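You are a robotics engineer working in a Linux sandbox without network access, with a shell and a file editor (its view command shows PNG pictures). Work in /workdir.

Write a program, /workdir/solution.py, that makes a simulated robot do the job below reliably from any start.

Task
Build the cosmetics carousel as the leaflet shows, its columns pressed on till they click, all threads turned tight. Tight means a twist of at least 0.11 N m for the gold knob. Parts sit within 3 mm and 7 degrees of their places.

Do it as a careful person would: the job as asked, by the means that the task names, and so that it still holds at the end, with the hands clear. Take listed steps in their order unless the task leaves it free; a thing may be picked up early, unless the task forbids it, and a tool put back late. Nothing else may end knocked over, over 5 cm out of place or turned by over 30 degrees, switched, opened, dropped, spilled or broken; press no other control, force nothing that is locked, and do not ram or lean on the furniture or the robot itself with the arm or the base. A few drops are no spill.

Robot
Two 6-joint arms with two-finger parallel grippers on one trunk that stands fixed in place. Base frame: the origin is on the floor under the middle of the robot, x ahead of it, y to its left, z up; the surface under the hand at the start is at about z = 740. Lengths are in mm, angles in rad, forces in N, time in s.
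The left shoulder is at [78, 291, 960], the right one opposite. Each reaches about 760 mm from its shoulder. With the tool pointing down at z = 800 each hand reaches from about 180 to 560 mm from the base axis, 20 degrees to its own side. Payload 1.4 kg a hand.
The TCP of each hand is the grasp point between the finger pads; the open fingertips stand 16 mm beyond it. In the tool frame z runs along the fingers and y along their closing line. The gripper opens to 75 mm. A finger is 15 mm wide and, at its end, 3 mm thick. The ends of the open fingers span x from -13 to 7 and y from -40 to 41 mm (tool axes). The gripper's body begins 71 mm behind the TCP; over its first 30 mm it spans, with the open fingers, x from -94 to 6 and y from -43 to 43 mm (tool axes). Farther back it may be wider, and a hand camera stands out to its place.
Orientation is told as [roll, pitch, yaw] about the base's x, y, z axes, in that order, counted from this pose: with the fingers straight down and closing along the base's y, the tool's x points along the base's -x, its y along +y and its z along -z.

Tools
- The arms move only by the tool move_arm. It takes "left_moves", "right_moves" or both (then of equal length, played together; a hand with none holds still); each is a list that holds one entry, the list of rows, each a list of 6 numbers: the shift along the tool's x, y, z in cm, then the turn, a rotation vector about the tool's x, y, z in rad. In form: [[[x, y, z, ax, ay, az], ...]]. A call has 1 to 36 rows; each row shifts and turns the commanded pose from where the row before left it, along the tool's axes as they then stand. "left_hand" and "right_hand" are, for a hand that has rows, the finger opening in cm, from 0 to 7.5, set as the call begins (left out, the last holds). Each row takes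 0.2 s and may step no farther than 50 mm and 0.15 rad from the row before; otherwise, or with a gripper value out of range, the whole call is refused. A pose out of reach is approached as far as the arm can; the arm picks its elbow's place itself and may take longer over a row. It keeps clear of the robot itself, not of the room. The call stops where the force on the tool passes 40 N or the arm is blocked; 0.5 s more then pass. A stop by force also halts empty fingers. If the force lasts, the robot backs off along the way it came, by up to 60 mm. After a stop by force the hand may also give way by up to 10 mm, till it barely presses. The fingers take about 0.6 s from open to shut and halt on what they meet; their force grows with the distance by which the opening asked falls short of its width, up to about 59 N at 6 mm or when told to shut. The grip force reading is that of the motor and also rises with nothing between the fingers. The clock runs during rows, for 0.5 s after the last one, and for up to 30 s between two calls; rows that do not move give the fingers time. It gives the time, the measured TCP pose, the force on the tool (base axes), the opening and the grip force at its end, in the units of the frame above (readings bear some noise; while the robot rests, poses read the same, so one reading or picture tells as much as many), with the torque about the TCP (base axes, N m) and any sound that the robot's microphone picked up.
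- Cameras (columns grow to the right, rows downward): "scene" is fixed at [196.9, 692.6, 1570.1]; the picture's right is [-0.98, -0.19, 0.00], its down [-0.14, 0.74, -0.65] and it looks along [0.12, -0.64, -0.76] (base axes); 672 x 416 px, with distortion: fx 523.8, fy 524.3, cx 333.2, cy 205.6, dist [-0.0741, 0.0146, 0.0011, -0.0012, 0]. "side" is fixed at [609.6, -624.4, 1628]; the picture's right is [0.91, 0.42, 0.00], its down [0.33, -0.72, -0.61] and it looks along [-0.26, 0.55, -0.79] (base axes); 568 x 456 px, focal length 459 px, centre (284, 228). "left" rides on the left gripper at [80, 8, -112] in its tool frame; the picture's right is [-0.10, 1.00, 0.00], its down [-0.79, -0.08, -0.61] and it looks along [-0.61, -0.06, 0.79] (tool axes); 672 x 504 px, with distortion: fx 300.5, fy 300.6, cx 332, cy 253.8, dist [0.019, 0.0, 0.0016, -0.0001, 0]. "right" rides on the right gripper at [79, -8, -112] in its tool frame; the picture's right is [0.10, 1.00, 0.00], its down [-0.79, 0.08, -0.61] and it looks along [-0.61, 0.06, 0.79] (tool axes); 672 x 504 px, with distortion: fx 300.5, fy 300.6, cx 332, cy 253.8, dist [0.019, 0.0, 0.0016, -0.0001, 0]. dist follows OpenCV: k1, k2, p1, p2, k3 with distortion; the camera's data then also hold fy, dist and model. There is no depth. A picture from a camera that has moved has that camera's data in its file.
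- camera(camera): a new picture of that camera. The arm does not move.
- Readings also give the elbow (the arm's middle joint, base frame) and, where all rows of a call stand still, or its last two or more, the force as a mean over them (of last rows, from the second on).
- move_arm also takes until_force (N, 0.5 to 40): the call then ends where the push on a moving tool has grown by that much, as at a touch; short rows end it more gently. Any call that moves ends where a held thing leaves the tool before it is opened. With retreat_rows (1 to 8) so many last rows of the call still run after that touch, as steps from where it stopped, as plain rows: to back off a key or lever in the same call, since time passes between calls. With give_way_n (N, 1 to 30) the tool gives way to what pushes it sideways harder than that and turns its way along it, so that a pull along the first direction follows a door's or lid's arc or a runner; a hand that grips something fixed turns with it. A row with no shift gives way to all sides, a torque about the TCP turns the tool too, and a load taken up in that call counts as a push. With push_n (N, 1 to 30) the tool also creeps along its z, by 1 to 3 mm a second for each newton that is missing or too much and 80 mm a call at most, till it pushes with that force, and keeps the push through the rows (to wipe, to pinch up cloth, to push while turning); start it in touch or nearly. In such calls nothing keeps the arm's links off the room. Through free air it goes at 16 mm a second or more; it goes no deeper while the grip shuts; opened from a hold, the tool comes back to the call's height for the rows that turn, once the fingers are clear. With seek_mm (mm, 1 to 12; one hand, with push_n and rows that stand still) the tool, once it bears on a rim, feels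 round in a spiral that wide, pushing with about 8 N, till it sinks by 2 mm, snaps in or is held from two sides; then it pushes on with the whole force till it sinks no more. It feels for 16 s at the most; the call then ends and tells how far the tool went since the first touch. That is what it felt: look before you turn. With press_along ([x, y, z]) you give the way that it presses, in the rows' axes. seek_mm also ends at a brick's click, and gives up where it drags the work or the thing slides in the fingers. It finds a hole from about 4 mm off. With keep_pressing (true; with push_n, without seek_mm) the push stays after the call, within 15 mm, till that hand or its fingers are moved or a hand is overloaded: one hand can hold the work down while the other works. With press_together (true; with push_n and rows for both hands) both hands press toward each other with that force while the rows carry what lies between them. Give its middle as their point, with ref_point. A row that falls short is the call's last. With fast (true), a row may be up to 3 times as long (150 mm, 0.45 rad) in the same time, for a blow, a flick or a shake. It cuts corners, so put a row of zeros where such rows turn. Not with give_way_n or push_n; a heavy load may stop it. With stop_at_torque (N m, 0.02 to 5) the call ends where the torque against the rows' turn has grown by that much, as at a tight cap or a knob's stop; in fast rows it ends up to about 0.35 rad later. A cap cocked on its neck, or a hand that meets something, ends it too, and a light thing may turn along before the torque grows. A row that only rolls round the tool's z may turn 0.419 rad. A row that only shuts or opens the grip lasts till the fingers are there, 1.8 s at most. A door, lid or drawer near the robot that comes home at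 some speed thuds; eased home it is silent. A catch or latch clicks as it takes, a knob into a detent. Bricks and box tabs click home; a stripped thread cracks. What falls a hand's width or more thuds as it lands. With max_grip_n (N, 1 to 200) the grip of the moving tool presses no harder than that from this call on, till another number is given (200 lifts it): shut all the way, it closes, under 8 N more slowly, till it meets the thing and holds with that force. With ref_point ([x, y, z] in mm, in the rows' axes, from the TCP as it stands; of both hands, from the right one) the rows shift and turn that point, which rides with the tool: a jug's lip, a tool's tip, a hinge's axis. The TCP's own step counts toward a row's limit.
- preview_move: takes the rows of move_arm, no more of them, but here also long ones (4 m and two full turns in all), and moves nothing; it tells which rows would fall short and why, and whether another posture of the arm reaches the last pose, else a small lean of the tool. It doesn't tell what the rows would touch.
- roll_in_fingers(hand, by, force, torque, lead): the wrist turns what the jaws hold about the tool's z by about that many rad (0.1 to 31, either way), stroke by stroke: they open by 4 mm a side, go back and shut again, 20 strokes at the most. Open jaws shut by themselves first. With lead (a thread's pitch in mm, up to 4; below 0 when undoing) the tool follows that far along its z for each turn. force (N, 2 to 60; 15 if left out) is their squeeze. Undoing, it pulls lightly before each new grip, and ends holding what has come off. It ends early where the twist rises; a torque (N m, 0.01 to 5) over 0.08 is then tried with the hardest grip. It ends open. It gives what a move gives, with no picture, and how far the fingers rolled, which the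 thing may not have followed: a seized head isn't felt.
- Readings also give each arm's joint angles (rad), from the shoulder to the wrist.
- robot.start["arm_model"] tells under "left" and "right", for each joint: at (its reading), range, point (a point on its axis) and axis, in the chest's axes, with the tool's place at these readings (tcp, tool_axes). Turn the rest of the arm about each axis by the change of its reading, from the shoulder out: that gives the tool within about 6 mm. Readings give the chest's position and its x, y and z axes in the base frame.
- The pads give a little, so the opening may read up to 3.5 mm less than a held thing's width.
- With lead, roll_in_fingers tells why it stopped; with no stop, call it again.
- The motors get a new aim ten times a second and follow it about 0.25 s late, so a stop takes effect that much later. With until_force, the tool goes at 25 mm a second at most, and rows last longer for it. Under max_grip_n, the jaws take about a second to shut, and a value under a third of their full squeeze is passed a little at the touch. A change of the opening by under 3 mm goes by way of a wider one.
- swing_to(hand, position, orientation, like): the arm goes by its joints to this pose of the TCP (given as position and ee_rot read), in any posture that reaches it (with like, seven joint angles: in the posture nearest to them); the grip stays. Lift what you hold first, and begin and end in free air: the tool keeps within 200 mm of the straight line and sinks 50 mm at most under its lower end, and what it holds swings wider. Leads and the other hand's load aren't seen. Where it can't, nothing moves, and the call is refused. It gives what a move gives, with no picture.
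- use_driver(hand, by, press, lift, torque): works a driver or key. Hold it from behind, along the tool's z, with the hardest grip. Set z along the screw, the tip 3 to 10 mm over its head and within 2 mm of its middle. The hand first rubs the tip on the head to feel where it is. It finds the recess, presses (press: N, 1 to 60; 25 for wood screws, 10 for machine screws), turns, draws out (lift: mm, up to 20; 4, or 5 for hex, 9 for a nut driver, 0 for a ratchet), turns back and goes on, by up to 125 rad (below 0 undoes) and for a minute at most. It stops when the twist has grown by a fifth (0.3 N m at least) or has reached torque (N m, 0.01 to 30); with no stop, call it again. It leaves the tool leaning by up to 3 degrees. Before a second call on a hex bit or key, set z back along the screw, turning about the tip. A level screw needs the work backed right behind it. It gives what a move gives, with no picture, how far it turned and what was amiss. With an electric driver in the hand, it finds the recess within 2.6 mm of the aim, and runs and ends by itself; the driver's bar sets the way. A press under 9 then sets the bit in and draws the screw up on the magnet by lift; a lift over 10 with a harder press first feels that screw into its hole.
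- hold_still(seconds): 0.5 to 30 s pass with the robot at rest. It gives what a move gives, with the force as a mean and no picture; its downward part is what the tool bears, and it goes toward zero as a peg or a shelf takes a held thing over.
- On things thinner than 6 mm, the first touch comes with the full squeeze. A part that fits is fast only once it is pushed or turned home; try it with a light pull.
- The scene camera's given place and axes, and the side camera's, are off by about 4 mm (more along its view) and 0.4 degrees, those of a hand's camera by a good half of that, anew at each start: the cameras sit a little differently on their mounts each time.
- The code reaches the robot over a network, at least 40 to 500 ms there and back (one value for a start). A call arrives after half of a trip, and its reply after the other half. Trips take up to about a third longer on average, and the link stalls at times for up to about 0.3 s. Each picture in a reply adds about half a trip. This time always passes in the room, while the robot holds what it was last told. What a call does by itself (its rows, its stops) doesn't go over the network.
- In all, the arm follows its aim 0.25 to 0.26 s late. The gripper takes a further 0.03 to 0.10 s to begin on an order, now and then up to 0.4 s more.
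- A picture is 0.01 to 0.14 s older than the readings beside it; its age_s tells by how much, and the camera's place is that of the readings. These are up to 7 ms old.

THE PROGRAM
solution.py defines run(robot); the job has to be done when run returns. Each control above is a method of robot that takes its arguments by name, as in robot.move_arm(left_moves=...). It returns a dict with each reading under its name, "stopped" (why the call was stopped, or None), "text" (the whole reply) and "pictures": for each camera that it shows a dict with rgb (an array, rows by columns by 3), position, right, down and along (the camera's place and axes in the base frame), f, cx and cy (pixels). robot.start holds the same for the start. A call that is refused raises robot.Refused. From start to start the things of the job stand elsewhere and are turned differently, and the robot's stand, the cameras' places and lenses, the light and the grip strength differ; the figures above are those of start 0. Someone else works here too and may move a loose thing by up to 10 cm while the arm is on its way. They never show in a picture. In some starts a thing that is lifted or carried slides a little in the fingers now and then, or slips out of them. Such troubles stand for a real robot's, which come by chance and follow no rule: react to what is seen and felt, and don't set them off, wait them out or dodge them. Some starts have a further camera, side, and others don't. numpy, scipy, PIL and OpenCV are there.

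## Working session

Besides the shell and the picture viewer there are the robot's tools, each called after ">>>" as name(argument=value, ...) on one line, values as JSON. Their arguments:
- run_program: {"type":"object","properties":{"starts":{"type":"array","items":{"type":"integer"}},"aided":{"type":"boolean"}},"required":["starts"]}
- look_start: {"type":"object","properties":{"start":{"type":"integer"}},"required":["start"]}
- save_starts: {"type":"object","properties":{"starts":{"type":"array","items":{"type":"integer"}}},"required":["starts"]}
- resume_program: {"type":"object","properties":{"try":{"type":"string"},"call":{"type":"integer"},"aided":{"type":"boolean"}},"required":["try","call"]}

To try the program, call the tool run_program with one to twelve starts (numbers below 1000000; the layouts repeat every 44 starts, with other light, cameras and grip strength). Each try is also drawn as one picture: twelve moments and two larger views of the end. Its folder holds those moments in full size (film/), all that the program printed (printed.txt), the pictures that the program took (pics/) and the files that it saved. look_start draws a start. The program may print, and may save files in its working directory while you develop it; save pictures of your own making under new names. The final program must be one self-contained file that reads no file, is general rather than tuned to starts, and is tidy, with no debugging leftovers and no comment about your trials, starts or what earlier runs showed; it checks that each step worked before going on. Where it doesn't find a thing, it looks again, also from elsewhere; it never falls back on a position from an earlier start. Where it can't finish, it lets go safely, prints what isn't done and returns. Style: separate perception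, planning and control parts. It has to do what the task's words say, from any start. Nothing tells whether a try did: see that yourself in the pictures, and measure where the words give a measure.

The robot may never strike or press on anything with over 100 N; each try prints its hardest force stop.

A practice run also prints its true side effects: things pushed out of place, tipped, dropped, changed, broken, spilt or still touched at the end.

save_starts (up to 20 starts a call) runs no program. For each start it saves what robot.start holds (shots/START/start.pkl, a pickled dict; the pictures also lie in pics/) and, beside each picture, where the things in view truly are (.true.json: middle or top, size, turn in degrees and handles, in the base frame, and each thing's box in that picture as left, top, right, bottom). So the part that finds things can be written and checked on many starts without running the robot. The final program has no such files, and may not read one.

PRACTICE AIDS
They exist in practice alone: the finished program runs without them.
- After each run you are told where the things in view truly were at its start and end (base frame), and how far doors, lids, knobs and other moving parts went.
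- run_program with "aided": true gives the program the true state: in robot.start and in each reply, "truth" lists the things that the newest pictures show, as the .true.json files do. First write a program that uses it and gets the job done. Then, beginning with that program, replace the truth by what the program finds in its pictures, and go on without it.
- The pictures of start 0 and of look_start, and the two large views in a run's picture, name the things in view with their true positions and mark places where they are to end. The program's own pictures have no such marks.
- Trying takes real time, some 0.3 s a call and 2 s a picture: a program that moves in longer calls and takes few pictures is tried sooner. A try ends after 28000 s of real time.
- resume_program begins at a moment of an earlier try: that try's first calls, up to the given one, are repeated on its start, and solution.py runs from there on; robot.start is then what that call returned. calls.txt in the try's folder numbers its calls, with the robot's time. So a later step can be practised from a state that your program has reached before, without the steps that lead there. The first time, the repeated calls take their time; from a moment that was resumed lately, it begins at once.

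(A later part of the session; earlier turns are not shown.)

```bash
cd /workdir; sed -n 1,360p dev/src/d_perception.py
```

```text
# ======================================================================================
# Perception
# ======================================================================================

# Colours as log(red / green) and log(blue / green) with their spreads, and the range of the
# brightness as a log ratio to the mat's.
COLOURS = {
    "green": (-0.19, -0.12, 0.08, 0.07, -1.5, 1.0),
    "pink": (0.44, 0.02, 0.2, 0.12, -1.2, 2.0),
    "bamboo": (0.2, -0.45, 0.14, 0.19, -1.0, 2.0),
    "gold": (0.14, -0.72, 0.22, 0.36, -1.5, 2.5),
    "white": (0.03, -0.065, 0.08, 0.05, 0.15, 2.5),
    "grey": (-0.01, 0.005, 0.07, 0.06, -0.35, 0.4),
    "black": (-0.01, -0.02, 0.08, 0.07, -3.0, -0.1),
}
WARM = ("pink", "bamboo", "pink bamboo", "gold")
FAINT = ("grey", "black", "gold")  # colours whose outlines are hard to place
FINGER_HULLS = (
    [(6, -1, 12.5), (6, 2, 11), (-7, -1, 12), (-7, 2, 11), (6.4, -1, -16), (6.4, 6.5, -16), (-30, 0, -16)],
    [(6.4, -1, -16), (6.4, 6.5, -16), (-30, 0, -16), (6.6, 22, -54), (7, 0, -66), (7, 24, -66), (-70, 0, -66)])
HAND_ROW = 362  # the gripper's body fills the hand camera's picture from this row down
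SLIDE = np.array([2, 0.5, 2, 0.015, 0.05, 0.015])  # how a thing tends to move between the fingers
CELL = 3.0
FLOOR = np.stack(np.meshgrid(np.arange(120, 840, CELL), np.arange(-690, 570, CELL), 0.0, indexing="ij"), -1)[:, :, 0]


def camera_pose(picture):
    pose = shift(picture["position"])
    axes = np.transpose([picture["right"], picture["down"], picture["along"]])
    pose[:3, :3] = Rotation.from_matrix(axes).as_matrix()
    return pose


def sample(image, pixels, interpolation=cv2.INTER_LINEAR):
    """The image's values at an array of pixels; zero outside it."""
    flat = pixels.reshape(-1, pixels.shape[-2], 2).astype(np.float32)
    return cv2.remap(image, flat, None, interpolation).reshape(pixels.shape[:-1] + image.shape[2:])


class View:
    """A hand camera's picture, and the posture in which it was taken."""

    def __init__(self, picture, arm, linkage):
        self.side, self.q, self.slack = arm.side, arm.q, arm.slack
        self.focal = np.array([picture["f"], picture.get("fy", picture["f"])])
        self.centre = np.array([picture["cx"], picture["cy"]])
        self.distortion = picture.get("dist", np.zeros(5))
        self.rgb = cv2.GaussianBlur(picture["rgb"].astype(np.float32), (0, 0), 0.7)
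        self.locate(linkage)
        self.open = np.ones(self.rgb.shape[:2], np.float32)
        self.open[HAND_ROW:] = 0
        tool = linkage.tool(self.q, self.slack)
        for side, hull in itertools.product((1, -1), FINGER_HULLS):
            self.cover(self.open, placed(tool, (np.array(hull) + [0, arm.gap / 2, 0]) * [1, side, 1]))
        self.beside_fingers = cv2.erode(self.open, np.ones((9, 9)), borderValue=0)
        self.open = self.beside_fingers.copy()
        self.balance_colours()

    def locate(self, linkage):
        self.pose = linkage.camera(self.q, self.slack)
        self.eye = origin(self.pose)

    def balance_colours(self):
        """Takes the grey gripper as the measure of the colour cast, the mat as that of the light."""
        grey = self.rgb[HAND_ROW + 30:HAND_ROW + 110, 230:440].mean(axis=(0, 1))
        red, green, blue = cv2.split(cv2.log(cv2.GaussianBlur(self.rgb, (0, 0), 0.7) * (grey.mean() / grey) + 3))
        self.tints = np.dstack([red - green, blue - green, (red + green + blue) / 3])
        mat = (red - green < -0.12) & (blue - green < -0.05)
        self.tints[..., 2] -= np.median(self.tints[mat, 2]) if mat.sum() > 2000 else np.log(60)

    def colour(self, names, pixels):
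        """How much each of the pixels looks like any of the named colours, from 0 to 1."""
        redness, blueness, brightness = np.moveaxis(sample(self.tints, pixels), -1, 0)
        misses = [((redness - red) / red_spread) ** 2 + ((blueness - blue) / blue_spread) ** 2
                  + ((brightness - np.clip(brightness, dark, light)) / 0.15) ** 2
                  for red, blue, red_spread, blue_spread, dark, light in map(COLOURS.get, names.split())]
        return 1 / (1 + (np.min(misses, axis=0) / 1.6) ** 3)

    def project(self, points):
        local = (points - self.eye) @ self.pose[:3, :3]
        depth = np.maximum(local[..., 2], 1.0)
        x, y = np.clip(local[..., 0] / depth, -4, 4), np.clip(local[..., 1] / depth, -4, 4)
        k1, k2, p1, p2 = self.distortion[:4]
        r = x * x + y * y
        swell = 1 + k1 * r + k2 * r * r
        return np.stack([x * swell + 2 * p1 * x * y + p2 * (r + 2 * x * x),
                         y * swell + 2 * p2 * x * y + p1 * (r + 2 * y * y)], axis=-1) * self.focal + self.centre

    def cover(self, mask, points):
        cv2.fillConvexPoly(mask, cv2.convexHull(np.round(self.project(points)).astype(np.int32)), 0)

    def leave_out(self, centres, radii):
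        """Takes balls out of the open part of the picture."""
        depths = (centres - self.eye) @ self.pose[:3, 2]
        for pixel, radius, depth in zip(self.project(centres), radii, depths):
            if depth > 2 * radius:
                cv2.circle(self.open, np.round(pixel).astype(int), int(self.focal[0] * (radius + 3) / depth), 0, -1)

    def shows(self, points, bodies):
        """Which points lie in the open part of the picture with none of the bodies before them."""
        shown = sample(self.open, self.project(points)) > 0.99
        middle = points.mean(axis=0)
        ray, spread = self.eye - middle, norm(points - middle).max()
        for shape, pose in bodies:
            away = placed(pose, [shape.centre])[0] - middle
            aside = norm(away - np.clip(away @ ray / (ray @ ray), 0, 1) * ray)
            if shown.any() and aside < shape.size + spread:
                local = placed(inverse(pose), np.r_[[self.eye], points[shown]])
                shown[shown] = ~shape.hides(local[0], local[1:])
        return shown

    def tinted(self, shape, pose, bodies):
        """Whether the picture has a body's colour where it should show that body."""
        points = placed(pose, shape.inside)
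        shown = self.shows(points, bodies)
        return self.colour(shape.colour, self.project(points)) @ shown >= 0.2 * shown.sum()

    def visible_edges(self, shape, pose, bodies):
        """The edge samples that this view shows, and their share of all that face it."""
        edges = shape.edges
        eye = placed(inverse(pose), [self.eye])[0]
        toward = unit(eye - edges[:, :3])
        first, second = np.sum(toward * edges[:, 6:9], axis=1), np.sum(toward * edges[:, 9:12], axis=1)
        crease = (np.minimum(first, second) > 0) & (np.sum(edges[:, 6:9] * edges[:, 9:12], axis=1) < 0.5)
        end_on = np.abs(np.sum(toward * edges[:, 3:6], axis=1)) > 0.97
        sliver = (np.maximum(first, second) < 0.12) & (np.minimum(first, second) < -0.7)
        edges = edges[((first * second < 0) | crease) & ~end_on & ~sliver]
        edges = edges[~shape.hides(eye, edges[:, :3])]
        shown = edges[self.shows(placed(pose, edges[:, :3]), bodies)] if len(edges) else edges
        return shown, shown[:, 12].sum() / (edges[:, 12].sum() + 1e-9)

    def edge_profiles(self, edges, pose, offsets, colour):
        """How strong an edge the picture shows at each offset across each sample, and by how many
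        pixels a twist of the body moves the sample across itself."""
        points, rotation = placed(pose, edges[:, :3]), pose[:3, :3]
        pixels = self.project(points)
        slopes = (self.project(points + 0.01 * np.eye(3)[:, None]) - pixels) / 0.01
        along = unit(np.einsum("ni,inp->np", edges[:, 3:6] @ rotation.T, slopes))
        across = along[:, ::-1] * [1, -1]
        gain = np.einsum("np,inp->ni", across, slopes)
        outward = np.where(np.sum(gain * (edges[:, 9:12] @ rotation.T), axis=1) < 0, -1, 1)[:, None]
        across, gain = across * outward, gain * outward
        stations = np.r_[offsets[0] - 0.5, offsets, offsets[-1] + 0.5]
        line = pixels[:, None] + stations[:, None] * across[:, None]
        values = sum(sample(self.rgb, line + step * along[:, None], cv2.INTER_CUBIC) for step in (-1, 0, 1))
        values = np.maximum(values / 3, 0)
        red, green, blue = np.moveaxis(values[:, 2:] - values[:, :-2], -1, 0)
        light = (red + green + blue) / 3
        strength = np.sqrt(light ** 2 + 1.5 * (red - green) ** 2 + 0.7 * (blue - green) ** 2)
        strength *= np.where(edges[:, 13:] * light > 0, 0.2, 1)
        strength /= cv2.blur(values.mean(axis=2), (21, 1))[:, 1:-1] + 20
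        if colour == "gold":
            yellow = np.log((values[..., 0] + values[..., 1]) / 2 + 12) - np.log(values[..., 2] + 12)
            strength = np.where(edges[:, 13:], strength, 0.5 * np.abs(yellow[:, 2:] - yellow[:, :-2]) + 0.1 * strength)
        return strength * sample(self.open, line[:, 1:-1]), np.c_[gain, np.cross(points - origin(pose), gain)]


class Fit:
    """Fits a shape's edges to one or more views, from a guess of its pose and that guess's covariance.

    Afterwards, pose is the best pose, support the share of the visible edges that were found there,
    and shown the share of the edges that are visible. The pictures alone say that rows times the
    twist from the guess equals values, with noise of size one.
    """

    def __init__(self, shape, guess, covariance, views, bodies):
        self.shape, self.guess, self.views, self.bodies = shape, guess, views, bodies
        self.covariance = covariance + np.diag(np.repeat([1e-4, 1e-8], 3))
        self.twist, self.pose, self.support, self.spread = np.zeros(6), guess, 0.0, 0.0
        if self.choose_edges():
            self.search()
            if self.choose_edges():
                for reach in (3.0, 2.0, 1.5):
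                    self.refine(reach)

    def choose_edges(self):
        seen = [(view, *view.visible_edges(self.shape, self.pose, self.bodies)) for view in self.views]
        seen = [sight for sight in seen if len(sight[1]) >= 10]
        self.seen = [(view, edges) for view, edges, _ in seen]
        self.shown = max((share for _, _, share in seen), default=0.0)
        self.weights = np.concatenate([edges[:, 12] for _, edges in self.seen] or [[]])
        return bool(self.seen)

    def profiles(self, reach):
        offsets = np.arange(-reach, reach + 0.1, 0.5)
        strengths, gains = zip(*(view.edge_profiles(edges, self.pose, offsets, self.shape.colour)
                                 for view, edges in self.seen))
        return offsets, np.vstack(strengths), np.vstack(gains)

    def search(self):
        """Tries random twists, ever nearer to the best so far, against blurred edge profiles."""
        root = np.linalg.cholesky(self.covariance)
        spread = self.spread = np.percentile(norm(self.profiles(0.5)[2] @ root), 85)
        if spread < 0.9:
            return
        offsets, strength, gain = self.profiles(min(45, np.ceil(3 * spread + 2)))
        strength = np.tanh(strength / 0.07).astype(np.float32)
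        strength[:, [0, -1]] = 0
        random, best, scale = np.random.default_rng(0), np.zeros((1, 6)), 1.1
        while scale * spread > 0.5:
            blurred = cv2.GaussianBlur(strength, (0, 1), max(0.5, 0.5 * scale * spread))
            tries = np.r_[best, best[random.integers(len(best), size=500)] + scale * random.normal(size=(500, 6))]
            columns = np.clip(np.rint(2 * (tries @ (gain @ root).T - offsets[0])), 0, len(offsets) - 1).astype(int)
            score = blurred[np.arange(len(gain)), columns] @ self.weights / self.weights.sum()
            best, scale = tries[np.argsort(0.002 * norm(tries) ** 2 - score)[:12]], 0.6 * scale
        self.twist = root @ best[0]
        self.pose = twisted(self.guess, self.twist)

    def refine(self, reach):
        """Moves the pose to the edges that lie within reach pixels, giving outliers little say."""
        offsets, strength, gain = self.profiles(reach + 0.5)
        inner = strength[:, 1:-1]
        peaks = inner * (inner >= strength[:, :-2]) * (inner > strength[:, 2:])
        best = np.argmax(peaks * np.exp(-0.85 * (offsets[1:-1] / reach) ** 2), axis=1)
        before, peak, after = (strength[np.arange(len(best)), best + i] for i in range(3))
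        found = np.clip((peak - 0.012) / 0.03, 0, 1) * (peaks.max(axis=1) > 0)
        between = np.clip(0.25 * (before - after) / np.minimum(before - 2 * peak + after, -1e-9), -0.5, 0.5)
        target = offsets[best + 1] + between + gain @ self.twist
        noise = np.hypot(0.22, 0.1 * norm(gain[:, :3]))
        prior = np.linalg.inv(self.covariance)
        for _ in range(5):
            miss = target - gain @ self.twist
            say = np.sqrt(self.weights * found / (1 + (3 * miss / reach) ** 2)) / noise
            rows, values = gain * say[:, None], target * say
            self.twist = np.linalg.solve(rows.T @ rows + prior, rows.T @ values)
        basis, self.rows = np.linalg.qr(rows)
        self.values = basis.T @ values
        self.pose = twisted(self.guess, self.twist)
        self.support = np.average(np.sqrt(found) / (1 + (miss / (2.6 * noise)) ** 4), weights=self.weights)


def colour_share(views, colour, points, masks):
    """How much each point has the colour in the views that show it; 0 if none does."""
    total, count = 0.0, 0.3
    for view, mask in zip(views, masks):
        pixels = view.project(points)
        shown = sample(mask, pixels)
        total, count = total + shown * view.colour(colour, pixels), count + shown
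    return total / count


def find_mat(views):
    """The mat as a body, or None."""
    green = colour_share(views, "green", FLOOR + MAT_TOP * UP, [view.open for view in views])
    mask = cv2.morphologyEx((green > 0.45).astype(np.uint8), cv2.MORPH_OPEN, np.ones((4, 4)))
    if mask.sum() < 1000:
        return None
    patches = cv2.connectedComponents(cv2.dilate(mask, np.ones((9, 9))))[1] * mask
    points = FLOOR[patches == np.bincount(patches[patches > 0]).argmax()]
    yaw = wrapped(np.radians(cv2.minAreaRect(points[:, :2].astype(np.float32))[2]), QUARTER)
    points = placed(turn(Z, -yaw), points)
    low, high = points.min(axis=0), points.max(axis=0)
    return Shape().box(*(high - low)[:2] / 2 + 1, 0, MAT_TOP).done(), turn(Z, yaw) @ shift((low + high) / 2)


def blobs(kind, views, masks, mat):
    """The places on and round the mat that look most like a blob of the kind's size and colour."""
    height, inner, outer = kind.blob
    share = colour_share(views, kind.shape.colour, FLOOR + (MAT_TOP + height) * UP, masks)
    off_mat = mat[0].distance(placed(inverse(mat[1]), FLOOR + TABLE_TOP * UP))
    steps = np.arange(-int(outer / CELL) - 3, int(outer / CELL) + 4) * CELL
    radius = np.hypot(*np.meshgrid(steps, steps))
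    disc, ring = radius <= inner, (radius >= outer) & (radius < outer + 3 * CELL)
    score = cv2.filter2D(share, -1, disc / disc.sum() - 0.7 * ring / ring.sum())
    score *= np.interp(off_mat, [10, 60, 150, 200], [1, 0.35, 0.3, 0])
    least = max(0.07, 0.45 * score.max())
    for _ in range(4):
        cell = np.unravel_index(score.argmax(), score.shape)
        if score[cell] < least:
            return
        yield FLOOR[cell]
        score[norm(FLOOR - FLOOR[cell]) < max(25, 0.6 * inner)] = 0


def hub_turned(kind, pose, views, bodies):
    """The pose of a round part, turned so that its square hub lies on the strongest edges."""
    hub = Shape(kind.shape.colour).join(kind.shape, np.eye(4))
    hub.edges = hub.edges[norm(hub.edges[:, :2]) < 18]

    def strength(turned):
        total, weight = 0.0, 1e-9
        for view in views:
            edges = view.visible_edges(hub, turned, bodies)[0]
            if len(edges):
                profiles = view.edge_profiles(edges, turned, np.array([-0.5, 0, 0.5]), hub.colour)[0]
                total += np.tanh(profiles.max(axis=1) / 0.07) @ edges[:, 12]
                weight += edges[:, 12].sum()
        return total / weight

    return max(pose @ turn(Z, np.radians(np.arange(-45, 45, 45 if kind is PLATE else 3))), key=strength)


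def stem_turned(pose, views):
    """The knob's pose, turned about its head toward the dark hole in its stem if the views show one."""
    head = KNOB.hold[0] * UP
    poses = shift(placed(pose, [head])[0]) @ resting(range(0, 360, 4), range(90, 181, 4)) @ shift(-head)
    points = placed(poses, np.r_[[0.5 * UP], 5.4 * turn(Z, np.arange(8) * np.pi / 4)[:, :3, 0]])
    darkness, count = 0.0, 1.0
    for view in views:
        facing = np.sum(unit(origin(poses) - view.eye) * poses[:, :3, 2], axis=1) > 0.5
        brightness = sample(view.tints[..., 2], view.project(points))
        darkness += facing * np.clip(brightness[:, 1:].min(axis=1) - brightness[:, 0], -0.3, 0.6)
        count += facing
    darkness /= count
    return poses[darkness.argmax()] if darkness.max() > 0.2 else pose


def detect(kind, views, bodies, mat):
    """Searches the views for a part of this kind that is none of the known bodies; gives its Fit."""
    shape = kind.shape
    masks = [view.open.copy() for view in views]
    alike = WARM if shape.colour in WARM else (shape.colour,)
    for (view, mask), (other, pose) in itertools.product(zip(views, masks), bodies):
        for hull in other.hulls(-2) if other.colour in alike else ():
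            view.cover(mask, placed(pose, hull))
    best, best_score = None, 0.0
    for spot in blobs(kind, views, masks, mat):
        probe = spot + (MAT_TOP + kind.blob[0]) * UP + kind.blob[1] * turn(Z, np.arange(6))[:, :3, 0]
        showing = [view for view in views if view.shows(probe, bodies).mean() > 0.6]
        showing = sorted(showing, key=lambda view: norm(view.eye - probe[0]))[:5]
        if not showing:
            continue
        shown_masks = [masks[views.index(view)] for view in showing]
        steps = np.linspace(-1, 1, 9) * min(24, 0.6 * shape.size)
        places = spot + np.transpose(grid(steps, steps, [TABLE_TOP, MAT_TOP] if shape.size < 50 else [MAT_TOP]))
        guesses = shift(places) @ grounded(shape, kind.rests)[:, None]
        inside = shape.inside[np.random.default_rng(0).permutation(len(shape.inside))[:40]]
        share = colour_share(showing, shape.colour, placed(guesses, inside), shown_masks).mean(axis=-1)
        share -= 0.0005 * norm(places[:, :2] - spot[:2])
        likeliest = np.argsort(-share.max(axis=1))[:8 if shape.size > 50 else 14]
        for rest in {0, *likeliest}:
            if share[rest].max() < max(0.25, 0.75 * share.max()):
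                continue
            guess = guesses[rest, share[rest].argmax()]
            tip = min(0.13, 4.5 / shape.size)
            spread = lever(placed(guess, [shape.centre])[0], origin(guess)) * [4, 4, 4, tip, tip, 0.13]
            fit = Fit(shape, guess, spread @ spread.T, showing, bodies)
            fit = Fit(shape, fit.pose, spread @ spread.T / 4, showing, bodies)
            points = placed(fit.pose, shape.inside)
            coloured = colour_share(showing, shape.colour, points, shown_masks).mean()
            free = all(other.distance(placed(inverse(pose), points)).min() > -3 for other, pose in bodies)
            free &= len(views) == 1 or TABLE_TOP - 8 < lowest(shape, fit.pose) < MAT_TOP + 20
            score = fit.support + 0.5 * coloured
            if free and fit.support > 0.5 and fit.shown > 0.6 and coloured > 0.3 and score > best_score:
                best, best_score = fit, score
        if best and best.support > 0.65:
            break
    return best


@dataclass(eq=False)
class Thing:
    """A part in the room. Its pose is in the base frame, or in the tool's axes while it is held."""
    kind: Kind
    state: slice  # its place in the scene's covariance
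    pose: np.ndarray = None
    holder: str = None
    base: "Thing" = None  # what it sits on
    seat: np.ndarray = None  # where it belongs on that
    seen: bool = False  # whether the newest picture showed it
```

```bash
cd /workdir; sed -n 360,690p dev/src/d_perception.py; cat dev/why.py dev/off.py dev/tr.py dev/sh.py
```

```text
    seen: bool = False  # whether the newest picture showed it
    misses: int = 0  # how many pictures in a row should have shown it and did not

    @property
    def shape(self):
        return self.kind.shape

    @property
    def lost(self):
        return self.pose is None or self.misses >= 2

    @property
    def seated(self):
        place = self.base.pose @ self.seat
        miss = twist_between(place, turned_like(self.pose, place, self.kind.period if self.base.kind.period else 0))
        return norm(miss[:3]) < 3 and norm(miss[3:]) < np.radians(7)


class Belief:
    """The arms' errors and all things' poses, with one Kalman filter over all of it."""

    def __init__(self, arms, pictures):
        self.arms, self.things = arms, []
        self.linkages, self.states, self.postures = {}, {}, {}
        count = len(ERROR_MEAN)
        for i, (side, arm) in enumerate(arms.items()):
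            mount = inverse(arm.nominal.tool(arm.q)) @ camera_pose(pictures[side])
            self.linkages[side] = Linkage(side, mount, ERROR_MEAN)
            self.states[side], self.postures[side] = slice(i * count, (i + 1) * count), arm.q
        self.covariance = np.diag(np.tile(ERROR_SPREAD, 2) ** 2)

    def add(self, kind, base=None, seat=None):
        size = len(self.covariance)
        self.covariance = np.pad(self.covariance, (0, 6))
        self.things.append(Thing(kind, slice(size, size + 6), base=base, seat=seat))
        return self.things[-1]

    def drift(self, side, q):
        """What was learnt of an arm's drift fades as the arm moves to another posture."""
        moved = np.maximum(np.abs(q - self.postures[side]) - 0.001, 0)
        if moved.any():
            keep = np.exp(-moved / 0.15 - norm(moved) / 0.8)
            drift = np.arange(len(self.covariance))[self.states[side]][DRIFT]
            self.covariance[drift] *= keep[:, None]
            self.covariance[:, drift] *= keep
            self.covariance[drift, drift] += (1 - keep ** 2) * ERROR_SPREAD[DRIFT] ** 2
            change = np.zeros(len(ERROR_MEAN))
            change[DRIFT] = (keep - 1) * self.linkages[side].errors[DRIFT]
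            self.linkages[side], self.postures[side] = self.linkages[side].corrected(change), q

    def tool(self, side):
        """Where the tool truly is."""
        arm = self.arms[side]
        self.drift(side, arm.q)
        return self.linkages[side].tool(arm.q, arm.slack)

    def pose(self, thing):
        return self.tool(thing.holder) @ thing.pose if thing.holder else thing.pose

    def held(self, side):
        return next((thing for thing in self.things if thing.holder == side), None)

    def stack(self, thing):
        """The thing and all that sits on it."""
        return [thing] + [upper for rider in self.things if rider.base is thing for upper in self.stack(rider)]

    def bodies(self, but=()):
        known = [thing for thing in self.things if thing.pose is not None and thing not in but]
        return [(thing.shape, self.pose(thing)) for thing in known] + [(PLATFORM, np.eye(4))]

    def put(self, thing, pose, spread):
        """Forgets a thing's past and takes a new pose for it and its stack. That pose is as uncertain
        as spread says, and as the thing that it sits on."""
        thing.pose, thing.misses = pose, 0
        follow = lever(origin(thing.base.pose), origin(pose)) if thing.base else np.zeros((6, 6))
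        source = (thing.base or thing).state
        self.covariance[thing.state] = follow @ self.covariance[source]
        self.covariance[:, thing.state] = self.covariance[:, source] @ follow.T
        self.loosen([thing], spread)
        for rider in self.things:
            if rider.base is thing:
                self.put(rider, pose @ rider.seat, [0.6, 0.5, 0.3, 0.03, 0.01, 0.01])

    def loosen(self, things, spread):
        """Allows that the things have moved as one body, by a twist of this spread about the first
        one's origin, or about the fingertips that hold it."""
        centre = PAD if things[0].holder else origin(things[0].pose)
        motion = np.zeros((len(self.covariance), 6))
        for thing in things:
            motion[thing.state] = lever(centre, origin(thing.pose)) * spread
        self.covariance += motion @ motion.T

    def spin(self, things, angle):
        """Takes in that the things have turned about the first one's axis."""
        centre = origin(things[0].pose)
        for thing in things:
            thing.pose = spun(thing.pose, centre, angle)
        self.loosen(things, [1, 1, 0.1, 0.003, 0.003, 0.03])

    def surprise(self, rows, values):
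        return values @ np.linalg.solve(rows @ self.covariance @ rows.T + np.eye(len(rows)), values)

    def learn(self, rows, values):
        """Takes in that rows times the belief's error equals values, with noise of size one."""
        cross = self.covariance @ rows.T
        gain = cross @ np.linalg.inv(rows @ cross + np.eye(len(rows)))
        change = gain @ values
        self.covariance -= gain @ cross.T
        self.covariance = (self.covariance + self.covariance.T) / 2
        for side, state in self.states.items():
            self.linkages[side] = self.linkages[side].corrected(change[state])
        for thing in self.things:
            if thing.pose is not None:
                thing.pose = twisted(thing.pose, change[thing.state])

    def level(self, thing):
        """Takes in that a thing stands flat on the mat or the table, if the pictures agree."""
        rows = np.zeros((3, len(self.covariance)))
        rows[:, thing.state][:, 2:5] = np.diag([1 / 0.2, 1 / 0.002, 1 / 0.002])
        tip = np.cross(thing.pose[:3, 2], UP)[:2] / 0.002
        options = [np.r_[(top - thing.pose[2, 3]) / 0.2, tip] for top in (MAT_TOP, TABLE_TOP)]
        values = min(options, key=norm) if thing.shape.size < 56 else options[0]
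        if lean_of(thing.pose) < 0.2 and self.surprise(rows, values) < 16:
            self.learn(rows, values)

    def slopes(self, side, q, slack):
        """Map the belief's error to the twists of an arm's camera and of its tool."""
        self.drift(side, q)
        linkage = self.linkages[side]
        variants = [linkage] + [linkage.corrected(step) for step in 1e-5 * np.eye(len(ERROR_MEAN))]
        tools = np.array([variant.tool(q, slack) for variant in variants])
        cameras = tools @ twisted(linkage.mount, [variant.errors[MOUNT] for variant in variants])
        slopes = np.zeros((2, 6, len(self.covariance)))
        slopes[:, :, self.states[side]] = [twist_between(p[0], p[1:]).T / 1e-5 for p in (cameras, tools)]
        return slopes


class Scene(Belief):
    """Keeps the belief up to date from the hand cameras' pictures."""

    def __init__(self, arms, pictures):
        super().__init__(arms, pictures)
        self.mat = self.camera_slopes = None
        self.tool_slopes = {}

    def view(self, side, picture):
        view, other = View(picture, self.arms[side], self.linkages[side]), self.arms[OTHER[side]]
        view.leave_out(*robot_balls(self.linkages[other.side], other.q, other.gap))
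        return view

    def focus(self, view):
        """Prepares to measure in a view."""
        self.camera_slopes, self.tool_slopes[view.side] = self.slopes(view.side, view.q, view.slack)
        for side, arm in self.arms.items():
            if side != view.side and self.held(side):
                self.tool_slopes[side] = self.slopes(side, arm.q, arm.slack)[1]
        view.locate(self.linkages[view.side])

    def apparent(self, view, thing):
        """Maps the belief's error to the twist by which the thing seems off in this view."""
        at = origin(self.pose(thing))
        rows = -lever(view.eye, at) @ self.camera_slopes
        rows[:, thing.state] = np.eye(6)
        if thing.holder:
            tool = self.tool(thing.holder)
            rows += lever(origin(tool), at) @ self.tool_slopes[thing.holder]
            rows[:, thing.state] = axes_of(tool)
        return rows

    def track(self, view, thing, guess=None, tolerance=1):
        """Measures a thing near where it is believed or guessed to be. Gives the Fit, and learns
        from it if it is good and agrees with the belief."""
        apparent, believed = self.apparent(view, thing), self.pose(thing)
        doubt = np.diag(np.repeat([0.4, 0.004], 3) ** 2)
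        if guess is None:
            guess, doubt = believed, doubt + 2 * apparent @ self.covariance @ apparent.T
        bodies = self.bodies(but=[thing])
        fit = Fit(thing.shape, guess, doubt, [view], bodies)
        tolerance *= 2 if thing.shape.colour in FAINT else 1
        thing.seen = False
        least_support, least_shown = (0.5, 0.2) if fit.spread < 5 else (0.62, 0.3)
        if fit.support > least_support and fit.shown > least_shown and view.tinted(thing.shape, fit.pose, bodies):
            rows, values = fit.rows @ apparent, fit.values + fit.rows @ twist_between(believed, guess)
            thing.seen = self.surprise(rows / tolerance, values / tolerance) < 30
            if thing.seen:
                self.learn(rows / tolerance, values / tolerance)
                view.locate(self.linkages[view.side])
        return fit

    def follow_spin(self, view):
        """Finds out whether the carousel has spun on its foot, which its round edges don't tell."""
        tray = next(thing for thing in self.things if thing.kind is LARGE_TRAY)
        if not tray.base:
            return False
        carousel, shape = self.stack(tray), self.stack_shape(tray)
        tangent = unit(np.cross(UP, shape.edges[:, :3]))
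        shape.edges = shape.edges[(np.abs(np.sum(tangent * shape.edges[:, 3:6], axis=1)) < 0.99)
                                  & (np.sum(shape.edges[:, 6:9] * shape.edges[:, 9:12], axis=1) < 0.5)]
        doubt, bodies = np.diag([1, 1, 1, 0.005, 0.005, 0.06]) ** 2, self.bodies(but=carousel)
        unspun = Fit(shape, tray.pose, doubt, [view], bodies)
        if unspun.shown < 0.3 or unspun.support > 0.55:
            return False
        fits = [Fit(shape, pose, doubt, [view], bodies) for pose in tray.pose @ turn(Z, np.radians(range(-40, 41, 10)))]
        best = max(fits, key=lambda fit: fit.support)
        if best.support < max(0.55, unspun.support + 0.15):
            return False
        self.spin(carousel, yaw_of(inverse(tray.pose) @ best.pose))
        return True

    def follow_slide(self, view, thing):
        """Looks for a held thing in the poses into which it could have slid between the fingers."""
        tool, bodies = self.tool(thing.holder), self.bodies(but=[thing])
        sink, swing = grid([0, 6, 12], 0.15 * np.arange(-5, 6))
        slides = shift(PAD - np.outer(sink, unit(tool[2, :3] * [1, 0, 1]))) @ turn(Y, swing) @ shift(-PAD)
        spread = axes_of(tool) @ lever(PAD, origin(thing.pose)) * [3, 1, 3, 0.02, 0.08, 0.02]
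        fits = [Fit(thing.shape, pose, spread @ spread.T, [view], bodies) for pose in tool @ slides @ thing.pose]
        fits = [fit for fit in fits if fit.support > 0.65 and fit.shown > 0.3 and view.tinted(thing.shape, fit.pose, bodies)]
        if fits:
            self.put(thing, inverse(tool) @ max(fits, key=lambda fit: fit.support).pose, SLIDE)
            self.track(view, thing)

    def observe(self, view):
        """Measures all that a new view shows, allowing more leeway where a thing is not found at once."""
        self.focus(view)
        things = [thing for thing in self.things if thing.pose is not None]
        distance = {thing: norm(origin(self.pose(thing)) - view.eye) for thing in things}
        things.sort(key=lambda thing: distance[thing] / thing.shape.size)
        for thing in things:
            self.loosen([thing], np.repeat([0.06, 0.06 / thing.shape.size], 3))
        shown = {thing: self.track(view, thing).shown for thing in things}
        if self.follow_spin(view):
            shown = {thing: self.track(view, thing).shown for thing in things}
        for thing in things:
            plain = shown[thing] > (0.2 if thing.holder else 0.5) and distance[thing] < 250 + 3 * thing.shape.size
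            for leeway in (0.6, 2, 5):
                if plain and not thing.seen:
                    before = self.covariance.copy()
                    tipping = leeway if thing.holder or thing.base else 0.6
                    self.loosen(self.stack(thing), [leeway, leeway, tipping, 0.02 * tipping, 0.03 * tipping, 0.03 * leeway])
                    self.track(view, thing)
                    if not thing.seen:
                        self.covariance = before
            if plain and thing.holder and not thing.seen:
                self.follow_slide(view, thing)
            thing.misses = 0 if thing.seen else thing.misses + plain

    def find_fingers(self, side, picture):
        """Learns how the camera sits on the hand from where the picture shows the fingers."""
        view = self.view(side, picture)
        view.open[:HAND_ROW] = 1
        self.focus(view)
        tool = self.tool(side)
        apparent = self.tool_slopes[side] - lever(view.eye, origin(tool)) @ self.camera_slopes
        fit = Fit(fingers_shape(self.arms[side].gap), tool, 2 * apparent @ self.covariance @ apparent.T, [view], [])
        if fit.support > 0.6 and self.surprise(fit.rows @ apparent, fit.values) < 30:
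            self.learn(fit.rows @ apparent, fit.values)

    def calibrate(self, views):
        """Finds the arms' larger errors from the large parts, each found anew in every view. What is
        kept serves only as a starting point: the belief is left as uncertain as before."""
        prior = self.covariance.copy()
        marks = [thing for thing in self.things if thing.kind in (FOOT, LARGE_TRAY, MEDIUM_TRAY, PLATE)]
        sightings = []
        for view in views:
            view.locate(self.linkages[view.side])
            fits = [(thing, detect(thing.kind, [view], self.bodies(), self.mat)) for thing in marks]
            sightings.append([(thing, inverse(view.pose) @ fit.pose) for thing, fit in fits
                              if fit and fit.support > 0.66])
        for tolerance in (8, 2):
            unplaced = list(marks)
            for view, sighted in zip(views, sightings):
                for thing, relative in sighted:
                    self.focus(view)
                    pose = view.pose @ relative
                    if thing in unplaced:
                        unplaced.remove(thing)
                        flat = shift([*pose[:2, 3], MAT_TOP]) @ turn(Z, yaw_of(pose))
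                        self.put(thing, flat, [50, 50, 0.3 * tolerance, 0.01, 0.01, 0.3])
                    period = thing.kind.period / (2 if thing.kind is PLATE else 1)
                    self.track(view, thing, turned_like(pose, thing.pose, period), tolerance)
            self.covariance = prior.copy()
        for thing in marks:
            thing.pose = None

    def measure(self, things, views, tolerance):
        """Measures things in earlier views, which also tells where those were taken from."""
        for view in views:
            self.focus(view)
            for thing in things:
                self.track(view, thing, tolerance=tolerance)

    def search(self, things, views):
        """Looks for things, each with its stack, all over the views; measures and gives those that it finds."""
        found = []
        self.measure([thing for thing in self.things if not thing.lost and not thing.holder], views, 2)
        for thing in things:
            bodies = self.bodies(but=self.stack(thing) + [other for other in self.things if other.lost])
            fit = detect(self.stack_kind(thing), views, bodies, self.mat)
            if fit:
                pose = stem_turned(fit.pose, fit.views) if thing.kind is KNOB else fit.pose
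                if thing.kind in (PLATE, SMALL_TRAY):
                    pose = hub_turned(thing.kind, pose, fit.views, bodies)
                self.put(thing, pose, np.repeat([2, min(0.1, 2 / thing.shape.size)], 3))
                found.append(thing)
        self.measure(found, views, 1.5)
        for thing in found:
            self.level(thing)
        return found

    def stack_shape(self, thing):
        shape = Shape(thing.shape.colour).join(thing.shape, np.eye(4))
        for rider in self.things:
            if rider.base is thing:
                shape.join(self.stack_shape(rider), rider.seat)
        return shape.done()

    def stack_kind(self, thing):
        """How a thing looks with its stack. The large tray hides the foot."""
        kind = replace(thing.kind, shape=self.stack_shape(thing))
        for rider in self.things:
            if rider.base is thing and rider.kind is LARGE_TRAY:
                kind.shape.colour, kind.rests = rider.shape.colour, resting(AROUND)
                kind.blob = np.add(rider.kind.blob, [rider.seat[2, 3], 0, 0])
        return kind


def why(pl,thing,goals,lift):
    sc=pl.scene
    for name,places in(('pick',thing.pose[None]),('place',np.array(goals))):
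        for side in SIDES:
            w,poses,_=grips(thing.kind)[0];T=places[:,None,None]@(symmetries(thing.kind)@poses[:,None]);o=[]
            for c in range(len(poses)):
                t=T[:,c].reshape(-1,4,4);ok=t[:,2,2]<-.2;ch='.'
                for k,(st,gap) in enumerate(((t,opening(w)),(t,w),(t@rise(-BACK_OFF),opening(w)),(rise(lift)@t,w))):
                    q=sc.linkages[side].solve(st);ok=ok&(joint_room(q)>.04)
                    if not ok.any():ch='.-bl'[k];break
                    r=pl.clearance(side,np.nan_to_num(q),gap,None,[thing],pl.parked(OTHER[side]));m=np.where(ok,r.min(1),-99);ok=ok&(m>-.5)
                    if not ok.any():ch='[%s%d]'%('OCBL'[k],r[m.argmax()].argmin());break
                else:ch='+'
                o.append(ch)
            print('  ',name,side[0],origin(places[0]).round(),''.join(o))
_tr=Planner.transfer
def tr(s,*a):
    o=_tr(s,*a)
    if o is None:why(s,*a)
    return o
Planner.transfer=tr
import sys,os,warnings;warnings.simplefilter("ignore");os.environ["OMP_NUM_THREADS"]=os.environ["OPENBLAS_NUM_THREADS"]="1";sys.path.insert(0,'/workdir/dev')
src=''.join(open(f'/workdir/dev/src/{f}').read() for f in sorted(os.listdir('/workdir/dev/src')) if f.endswith('.py'))
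open('/tmp/sol_%d.py'%os.getpid(),'w').write(src);exec(compile(src,'/tmp/sol_%d.py'%os.getpid(),'exec'))
import pickle,glob,time,types
from PIL import Image
np.set_printoptions(precision=2,suppress=True,linewidth=190)
def load(run):
    L=pickle.load(open(f'/workdir/runs/{run}/log.pkl','rb'))
    F=sorted([f for f in glob.glob(f'/workdir/runs/{run}/pics/*.png') if '/000_' not in f],key=lambda f:int(os.path.basename(f).split('_')[0]))
    C=[e for e in L if e['call']=='camera']
    for e,f in zip(C,F[-len(C):]):e['file']=f
    return L
def pic(run,e,side):
    return dict(e['out']['pictures'][side],rgb=np.array(Image.open(e.get('file',f"/workdir/runs/{run}/pics/000_{side}.png")).convert('RGB')))
def draw(view,bodies,sc=2,mask=True):
    im=cv2.resize((255*(view.rgb/255)**.7*((.7+.3*view.open[...,None]) if mask else 1)).astype(np.uint8),None,fx=sc,fy=sc,interpolation=cv2.INTER_CUBIC)
    for i,(sh,T) in enumerate(bodies):
        if len(sh.edges):
            e=view.visible_edges(sh,T,bodies[:i]+bodies[i+1:])[0]
            for u in view.project(placed(T,e[:,:3])): cv2.circle(im,tuple(np.round(((u+.5)*sc-.5)*16).astype(int)),10,(255,255,0) if sh.colour not in('gold','bamboo') else (0,255,255),-1,cv2.LINE_AA,4)
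    return im
def sheet(ims,cols,out='/workdir/dev/m.png'):
    ims=list(ims)+[np.zeros_like(ims[0])]*(-len(ims)%cols)
    Image.fromarray(np.vstack([np.hstack(ims[i:i+cols]) for i in range(0,len(ims),cols)])).save(out)
TN={'foot':'carousel foot','large tray':'large round tray','medium tray':'medium round tray','small tray':'small round tray','long column':'long bamboo column','short column':'short bamboo column'}
def err(t,truth,pose=None):
    pose=t.pose if pose is None else pose
    c=placed(pose,[t.shape.centre])[0];n=t.kind.name
    if 'rack' in n: C=[np.mean([x['centre'] for x in truth if x['name']==n[8:-1]],0)-[0,0,2]]
    else: C=[np.array(x['centre']) for x in truth if x['name']==TN.get(n,n)]
    return min([c-x for x in C],key=norm) if C else c*np.nan
import sys,re
run=sys.argv[1];a=int(sys.argv[2]) if len(sys.argv)>2 else 0;b=int(sys.argv[3]) if len(sys.argv)>3 else 99999;keep=sys.argv[4] if len(sys.argv)>4 else '.'
o='';last=''
for l in open(f'/workdir/runs/{run}/trace.txt'):
    try:n,t,r=l.strip().split(None,2);int(n)
    except Exception:continue
    if not a<=int(n)<=b:continue
    r=re.sub(r'"\w+ joints allow[^\]]*\],? ?','',r)
    if r.startswith(('REPLY {} None','CHECKPOINT')) and 'lost' not in r:continue
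    if r.startswith('short'):r='s'+r.split()[1]
    if r.startswith('turns'):r='t('+' '.join('%.0f'%float(x) for x in re.findall(r'-?[\d.]+',r))+')'
    if r.startswith('press'):r='p'+r.split()[1]
    r=re.sub(r'-?\d+\.\d\d+',lambda m:'%.1f'%float(m[0]) if abs(float(m[0]))<30 else '%.0f'%float(m[0]),r);r=re.sub(r'\s+',' ',r).replace("'",'').replace('look ','').replace('grip ','g').replace('[ ','[')
    if r==last or not(r[:3].isupper() and r[:3].isalpha() or re.match(keep,r)):continue
    last=r;o+=(f'\n{n} {t} ' if r.startswith(('TRANS','TROUBLE','SCREW')) else ' ')+r.replace('TRANSFER ','')
print(o)
# sh.py RUN n[,crop cx,cy,half] ... : logged looks with the belief drawn over them
exec(open('/workdir/dev/off.py').read())
def restore(L,e):
    job=Job.__new__(Job);oi=Hands.__init__
    def init(s,r):s.arms={k:Arm(r,k,[]) for k in SIDES};s.scene=Scene(s.arms,r.start['pictures']);s.planner=Planner(s.scene);s.views={}
    Hands.__init__=init;job.__init__(types.SimpleNamespace(start=L[0]['out']));Hands.__init__=oi
    sc=job.scene;st=e['state']
    for t,(p,h,b,seat,seen,m) in zip(sc.things,st['things']):t.pose,t.holder,t.base,t.seat,t.seen,t.misses=p,h,None if b is None else sc.things[b],seat,seen,m
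    for k,(m,er) in st['err'].items():sc.linkages[k]=Linkage(k,m,er);vars(sc.arms[k]).update(st['arms'][k]);sc.postures[k]=sc.arms[k].q
    sc.covariance=e['cov'].astype(float);b,T=st['mat'];sc.mat=(Shape().box(*b[1][:2],0,MAT_TOP).done(),T)
    return job
if __name__=='__main__' and sys.argv[0].endswith('sh.py'):
  ims=[];raw=False;cols=3;W=448
  for a in sys.argv[1:]:
    if '_' in a:run=a;L=load(run);continue
    if a=='raw':raw=not raw;continue
    if a=='big':cols=2;W=672;continue
    v=list(map(int,a.split(',')));e=[e for e in L if 'state' in e and e['n']>=v[0]][0];sc=restore(L,e).scene
    view=sc.view(e['side'],pic(run,e,e['side']));k=max(1,round(W/2/v[3])) if len(v)>1 else 1
    im=draw(view,[] if raw else sc.bodies(),k,False)
    if len(v)>1:x,y,h=v[1:];im=im[max(0,int(k*(y-h*.56))):int(k*(y+h*.56)),max(0,k*(x-h)):k*(x+h)]
    else:im=im[:376]
    im=cv2.resize(im,(W,int(W*.56)),interpolation=cv2.INTER_AREA);cv2.putText(im,f"{run[9:]}:{e['n']}",(3,12),0,.45,(255,0,255));ims.append(im)
  sheet(ims,min(cols,len(ims)))
```

```bash
cd /workdir; python dev/tr.py 016_start4438 | tail -n 14 | cut -c1-2500
```

```text
207 422s TROUBLE the large tray is not where it was l lt1:79/67 td7*!:92/17 rotld9!:0/0 ld11!:0/0 ld12!:0/0 ld13!:0/0 r lt1:66/61 td7*:87/31 rotld9!:49/44 gk19!:53/100 t(-20 -63 9 25) REPLY {} stopped (right hand): the force on the tool passed its limit at 40 N (the readings are from after the stop); the commanded pose is now the measured one r lt1:78/69 td7*:72/32 rotld9!:34/37 t(-0 -6 2 -8) r lt1:51/72 td7*:74/32 rotld9!:27/47 t(20 6 -10 44) r lt1:84/72 td7*:78/34 rotld9!:21/44 t(16 5 -11 -20) t(19 4 -1 -1) r lt1:90/68 td7*:66/32 t(19 4 1 4) r lt1:82/69 td7*:56/31 t(34 -7 -11 4) t(22 -4 -2 1) r lt1:83/70 td7*:63/31 t(18 -6 -2 3) t(10 -9 1 4) r lt1:86/68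 td7*:76/32 t(12 -8 0 3) t(2 1 -0 3) s1.1 p4 g(17.3,) 17.0 r lt1:79/63 OK [-0.1 -0.4 0.0 -0.3 -0.1 -0.2]
254 517s td8 [378. 135. 752.] l 4 tilt 60 l lt1:71/74 t(0 -1 -7 -1) g(0, 200) 3.0 l lt1:70/75 td8*:97/69 l lt1:73/48 td8*:92/71 gk19!:42/100 t(12 -1 19 8) t(16 -3 5 3) l lt1:78/51 td8*:97/71 gk19!:38/100 t(15 -1 -2 5) t(14 4 -1 2) l lt1:76/50 td8*:95/70 gk19!:41/100 t(14 6 -1 3) t(14 7 -3 0) l lt1:74/48 td8*:86/70 gk19!:47/100 t(14 8 -2 1) t(15 2 1 1) l lt1:75/49 td8*:90/71 gk19!:40/100 t(14 3 1 2) l lt1:74/52 td8*:97/71 gk19!:43/100 t(21 3 9 -2) t(16 -6 2 1) l lt1:74/51 td8*:96/70 gk19!:41/100 t(16 -5 2 2) t(14 -3 1 2) s1.1 p4 g(17.0,) 17.4 l lt1:71/52 gk19!:32/100 OK [0.2 0.5 0.2 -0.2 0.3 0.6]
309 599s lc16 [558. 95. 748.] l 22 tilt 45 l lt1:70/41 gk19!:39/100 t(0 -1 13 -1) g(0, 200) 21.3 l lt1:75/41 lc16*:86/73 gk19!:41/100 l lt1:75/28 lc16*:96/75 gk19!:0/0 t(12 -1 8 -9) t(12 1 1 -1) s10.7 r lt1:79/37 lc16*:92/42 ACROSS True [1.4 -0.1 -2.0 0.2 0.4 0.1] l lt1:80/30 lc16*:90/71 t(11 -0 -6 -4) t(11 -0 0 -4) REPLY {heard: snap} None s2.1 p8 g(35.3,) 35.0 l lt1:85/32 OK [0.2 -0.2 0.1 1.8 -0.3 0.1 ]
343 670s mt2 [617. -296. 748.] r 14 tilt 38 r lc16!:0/0 t(3 -9 5 -0) g(0, 200) 13.1 r mt2*:76/92 lc16!:0/0 r mt2*:82/92 lc16:74/73 r mt2*:76/91 lc16!:0/0 t(3 -3 4 -0) t(-2 5 -5 1) r mt2*:77/92 lc16!:0/0 t(-2 3 -3 0) r mt2*:76/92 lc16!:0/0 t(11 -6 4 -3) t(12 -1 -2 -2) s12.5 l mt2*:70/97 lc16:93/77 ACROSS True [1.5 0.1 0.1 -0.2 0.3 0.3] r mt2*:77/91 lc16!:0/0 t(-2 6 -1 2) r mt2*:77/91 lc16!:0/0 t(4 3 -4 2) t(2 -3 -1 2) s6.9 p8 g(27.1,) 26.9 r lc16!:0/0 OK [0.6 0.3 1.0 -0.3 0.4 1.3]
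394 763s ld13 [378. -75. 751.] r 4 tilt 28 r mt2!:0/0 t(0 -13 5 -4) g(0, 200) 3.3 r mt2!:0/0 ld13*:66/51 r mt2:78/87 ld13*:58/53 t(23 2 3 6) t(25 2 0 3) r mt2:79/87 ld13*:63/51 t(24 1 0 4) t(24 1 -1 2) s24.8 l mt2:69/86 ld13*:65/73 ACROSS True [-8.1 0.6 3.1 -0.5 -2. -0.5] r mt2:74/75 ld13*:91/43 t(5 1 2 -13) t(2 -12 3 -2) r mt2:77/70 ld13*:97/43 t(3 -11 -0 -5) r mt2:78/77 ld13*:90/43 t(10 1 -1 0) s2.3 p4 g(16.8,) 16.8 r mt2:78/84 OK [-0.1 0.0 0.3 0.3 0.0 -0.2]
439 840s ld12 [367. -108. 750.] r 4 tilt 44 r mt2:69/34 t(-1 -9 1 2) g(0, 200) 2.9 r mt2:52/32 ld12*:71/73 r mt2:69/74 ld12*:70/38 t(6 5 3 -4) t(6 -3 -0 -1) r mt2:70/73 ld12*:69/31 t(7 -1 -1 -1) s4.2 p4 g(16.9,) 17.3 r mt2:76/95 OK [0.0 -0.2 -0.1 0.4 0.2 -0.4]
464 889s mt2 [575. -19. 858.] l 14 tilt 45 l mt2:70/98 t(2 -0 -13 1) g(0, 200) 13.1 SPIN -48 g(27.1,) 27.1 l mt2:74/98
476 917s ld11 [372. -142. 750.] r 4 tilt 38 r mt2!:79/16 t(-1 -3 5 -3) g(0, 200) 3.2 r mt2!:52/8 ld11*:69/51 r mt2:85/63 ld11*:71/51 t(15 -2 -6 -10) t(16 -1 1 -1) s16.6 l mt2:65/76 ld11*:85/84 ACROSS True [-3.4 0.2 0.2 -0.3 7.2 -0.2] r mt2:84/59 ld11*:85/39 t(10 -4 -0 -0) t(10 -3 -4 0) r mt2:84/60 ld11*:84/46 t(10 -2 5 15) t(11 3 1 3) r mt2:83/62 ld11*:90/44 t(11 2 2 11) t(10 -2 0 -0) s11.6 r mt2:83/61 ld11*:82/44 t(12 -1 9 -11) t(12 -1 2 -1) r mt2:79/62 ld11*:89/45 t(12 -1 1 2) s11.3 r mt2:75/62 ld11*:96/45 t(10 6 -6 15) t(10 2 -3 4) r mt2:76/62 ld11*:95/39 t(10 1 -0 0) s11.5 l mt2:79/71 ld11*:74/73 ACROSS True [0.4 0.3 1.1 0. -0.5 0.8 ] r mt2:83/59 ld11*:94/44 t(8 6 -3 11) t(8 -2 -6 2) r mt2:80/60 ld11*:92/39 t(8 -1 -2 3) t(7 -0 1 1) s11.1 r mt2:79/61 ld11*:99/44 t(9 -1 -0 -0) s10.9
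561 1071s TROUBLE the low divider does not go in r mt2:79/59 ld11*:84/39 t(10 -4 5 2) t(10 6 -1 2) r mt2:83/62 ld11*:95/44 t(10 6 -1 2) t(10 -2 0 1) r mt2:79/61 ld11*:99/44 t(10 -2 0 2) t(10 2 -2 2) s11.2 l mt2:65/73 ld11*:76/75 ACROSS True [0.0 -0.6 -0.5 0.5 0.2 0.4] r mt2:78/61 ld11*:94/44 t(8 0 2 14) t(8 -0 1 0) s11.5 r mt2:78/60 ld11*:92/44 t(7 0 3 -0) t(7 1 2 -1) r mt2:80/58 ld11*:91/44 t(7 1 0 0) s11.6 r mt2:77/61 ld11*:92/44 t(9 2 -0 7) t(9 1 -1 2) s11.4 l mt2:70/52 ld11*:95/80 ACROSS True [0.3 -0.4 0.3 0.3 1.3 0.5] r mt2:82/63 ld11*:99/45 t(9 4 5 15) t(10 -1 -6 5) r mt2:79/63 ld11*:97/40 t(10 -1 -2 4) t(10 3 1 1) r mt2:80/63 ld11*:94/39 t(10 3 2 2) t(10 0 -2 3) s10.1 r mt2:81/60 ld11*:89/45 t(10 -4 10 4) t(10 1 -2 -1) r mt2:77/63 ld11*:96/45 t(10 1 -3 -2) t(10 1 -2 -1) r mt2:78/63 ld11*:96/40 t(10 2 -2 -2) t(10 0 1 -2) s10.3
657 1226s TROUBLE the low divider does not go in r mt2:72/63 ld11*!:0/0 t(1 -1 -6 -9) r mt2:75/62 ld11*!:0/0 t(18 -12 -1 -1) t(27 -0 -1 -1) s4.6 p4 g(17.2,) 17.1 r mt2:81/65 OK [0.1 -0.0 0.4 0.1 -0.1 0.3]
673 1262s ld10 [376. -176. 752.] r 4 tilt 22 r mt2!:0/0 t(-7 -9 -1 5) g(0, 200) 2.8 r mt2!:0/0 ld10*:81/45 r mt2:85/54 ld10*:83/43 t(4 4 4 -7) t(4 1 0 -0) s0.4 p4 g(16.8,) 17.2 r mt2:84/62 OK [0.0 -0.0 0.7 0.4 0.0 -0.5]
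699 1312s sc17 [533. -135. 748.] l 22 tilt 52 skew0.3 l mt2!:0/0 t(4 -9 -12 5) g(0, 200) 20.9 l mt2!:49/10 sc17*:70/66 l mt2:79/65 ld11!:57/93 sc17*:71/66 t(7 9 -10 3) t(7 -1 -4 4) l mt2:81/64 sc17*:76/66 t(6 -1 -1 3) s13.4 r mt2:73/45 sc17*:96/66 ACROSS True [-1.3 -0. 2.2 0.1 0.5 -0.0] l mt2:79/67 sc17*:86/68 t(8 3 -3 6) t(8 -2 3 5) s12.2 l mt2:77/68 sc17*:89/65 t(5 2 -1 10) t(5 2 2 4) s11.9 l mt2:77/69 sc17*:85/65 t(10 -12 -5 7) t(11 3 -3 8) l mt2:77/65 sc17*:85/65 t(11 1 1 8) t(11 1 2 6) s12.6 r mt2:65/54 sc17*:92/56 ACROSS True [-0.6 -0.1 -0.6 0.6 -1.6 0.3] l mt2:75/68 sc17*:91/68 t(9 -16 7 -2) t(9 -5 2 -4) l mt2:76/66 sc17*:89/65 t(9 -4 -2 -2) t(9 -2 -1 -2) REPLY {heard: snap} None s0.7 p8 g(34.7,) 34.7 l mt2:74/62 OK [-0.1 0.1 1.0 0.3 -0.4 0.2]
768 1441s st14 [391. 227. 748.] l 14 tilt 45 l sc17!:91/15 t(5 -4 -6 0) g(0, 200) 13.1 l st14*:85/91 sc17!:0/0 l st14*:77/92 sc17:81/89 l st14*:77/92 sc17!:41/26 t(0 -3 -0 8) l st14*:78/91 sc17:81/26 t(2 -0 -1 -2) l st14*:77/93 sc17:65/26 t(2 -4 -3 0) l st14*:77/91 sc17:66/26 t(5 -6 7 0) t(4 2 0 1) s0.7 p8 g(27.1,) 26.9 l sc17!:0/0 OK [0.1 -0.9 1.2 -0.7 0.1 0.7]
807 1523s sc18 [693. -143. 750.] r 22 tilt 51 skew0.7 via r st14!:0/0 gk19!:45/100 t(-0 -10 5 1) g(0, 200) 21.0 r st14!:0/0 sc18*:59/73 gk19!:55/100
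```

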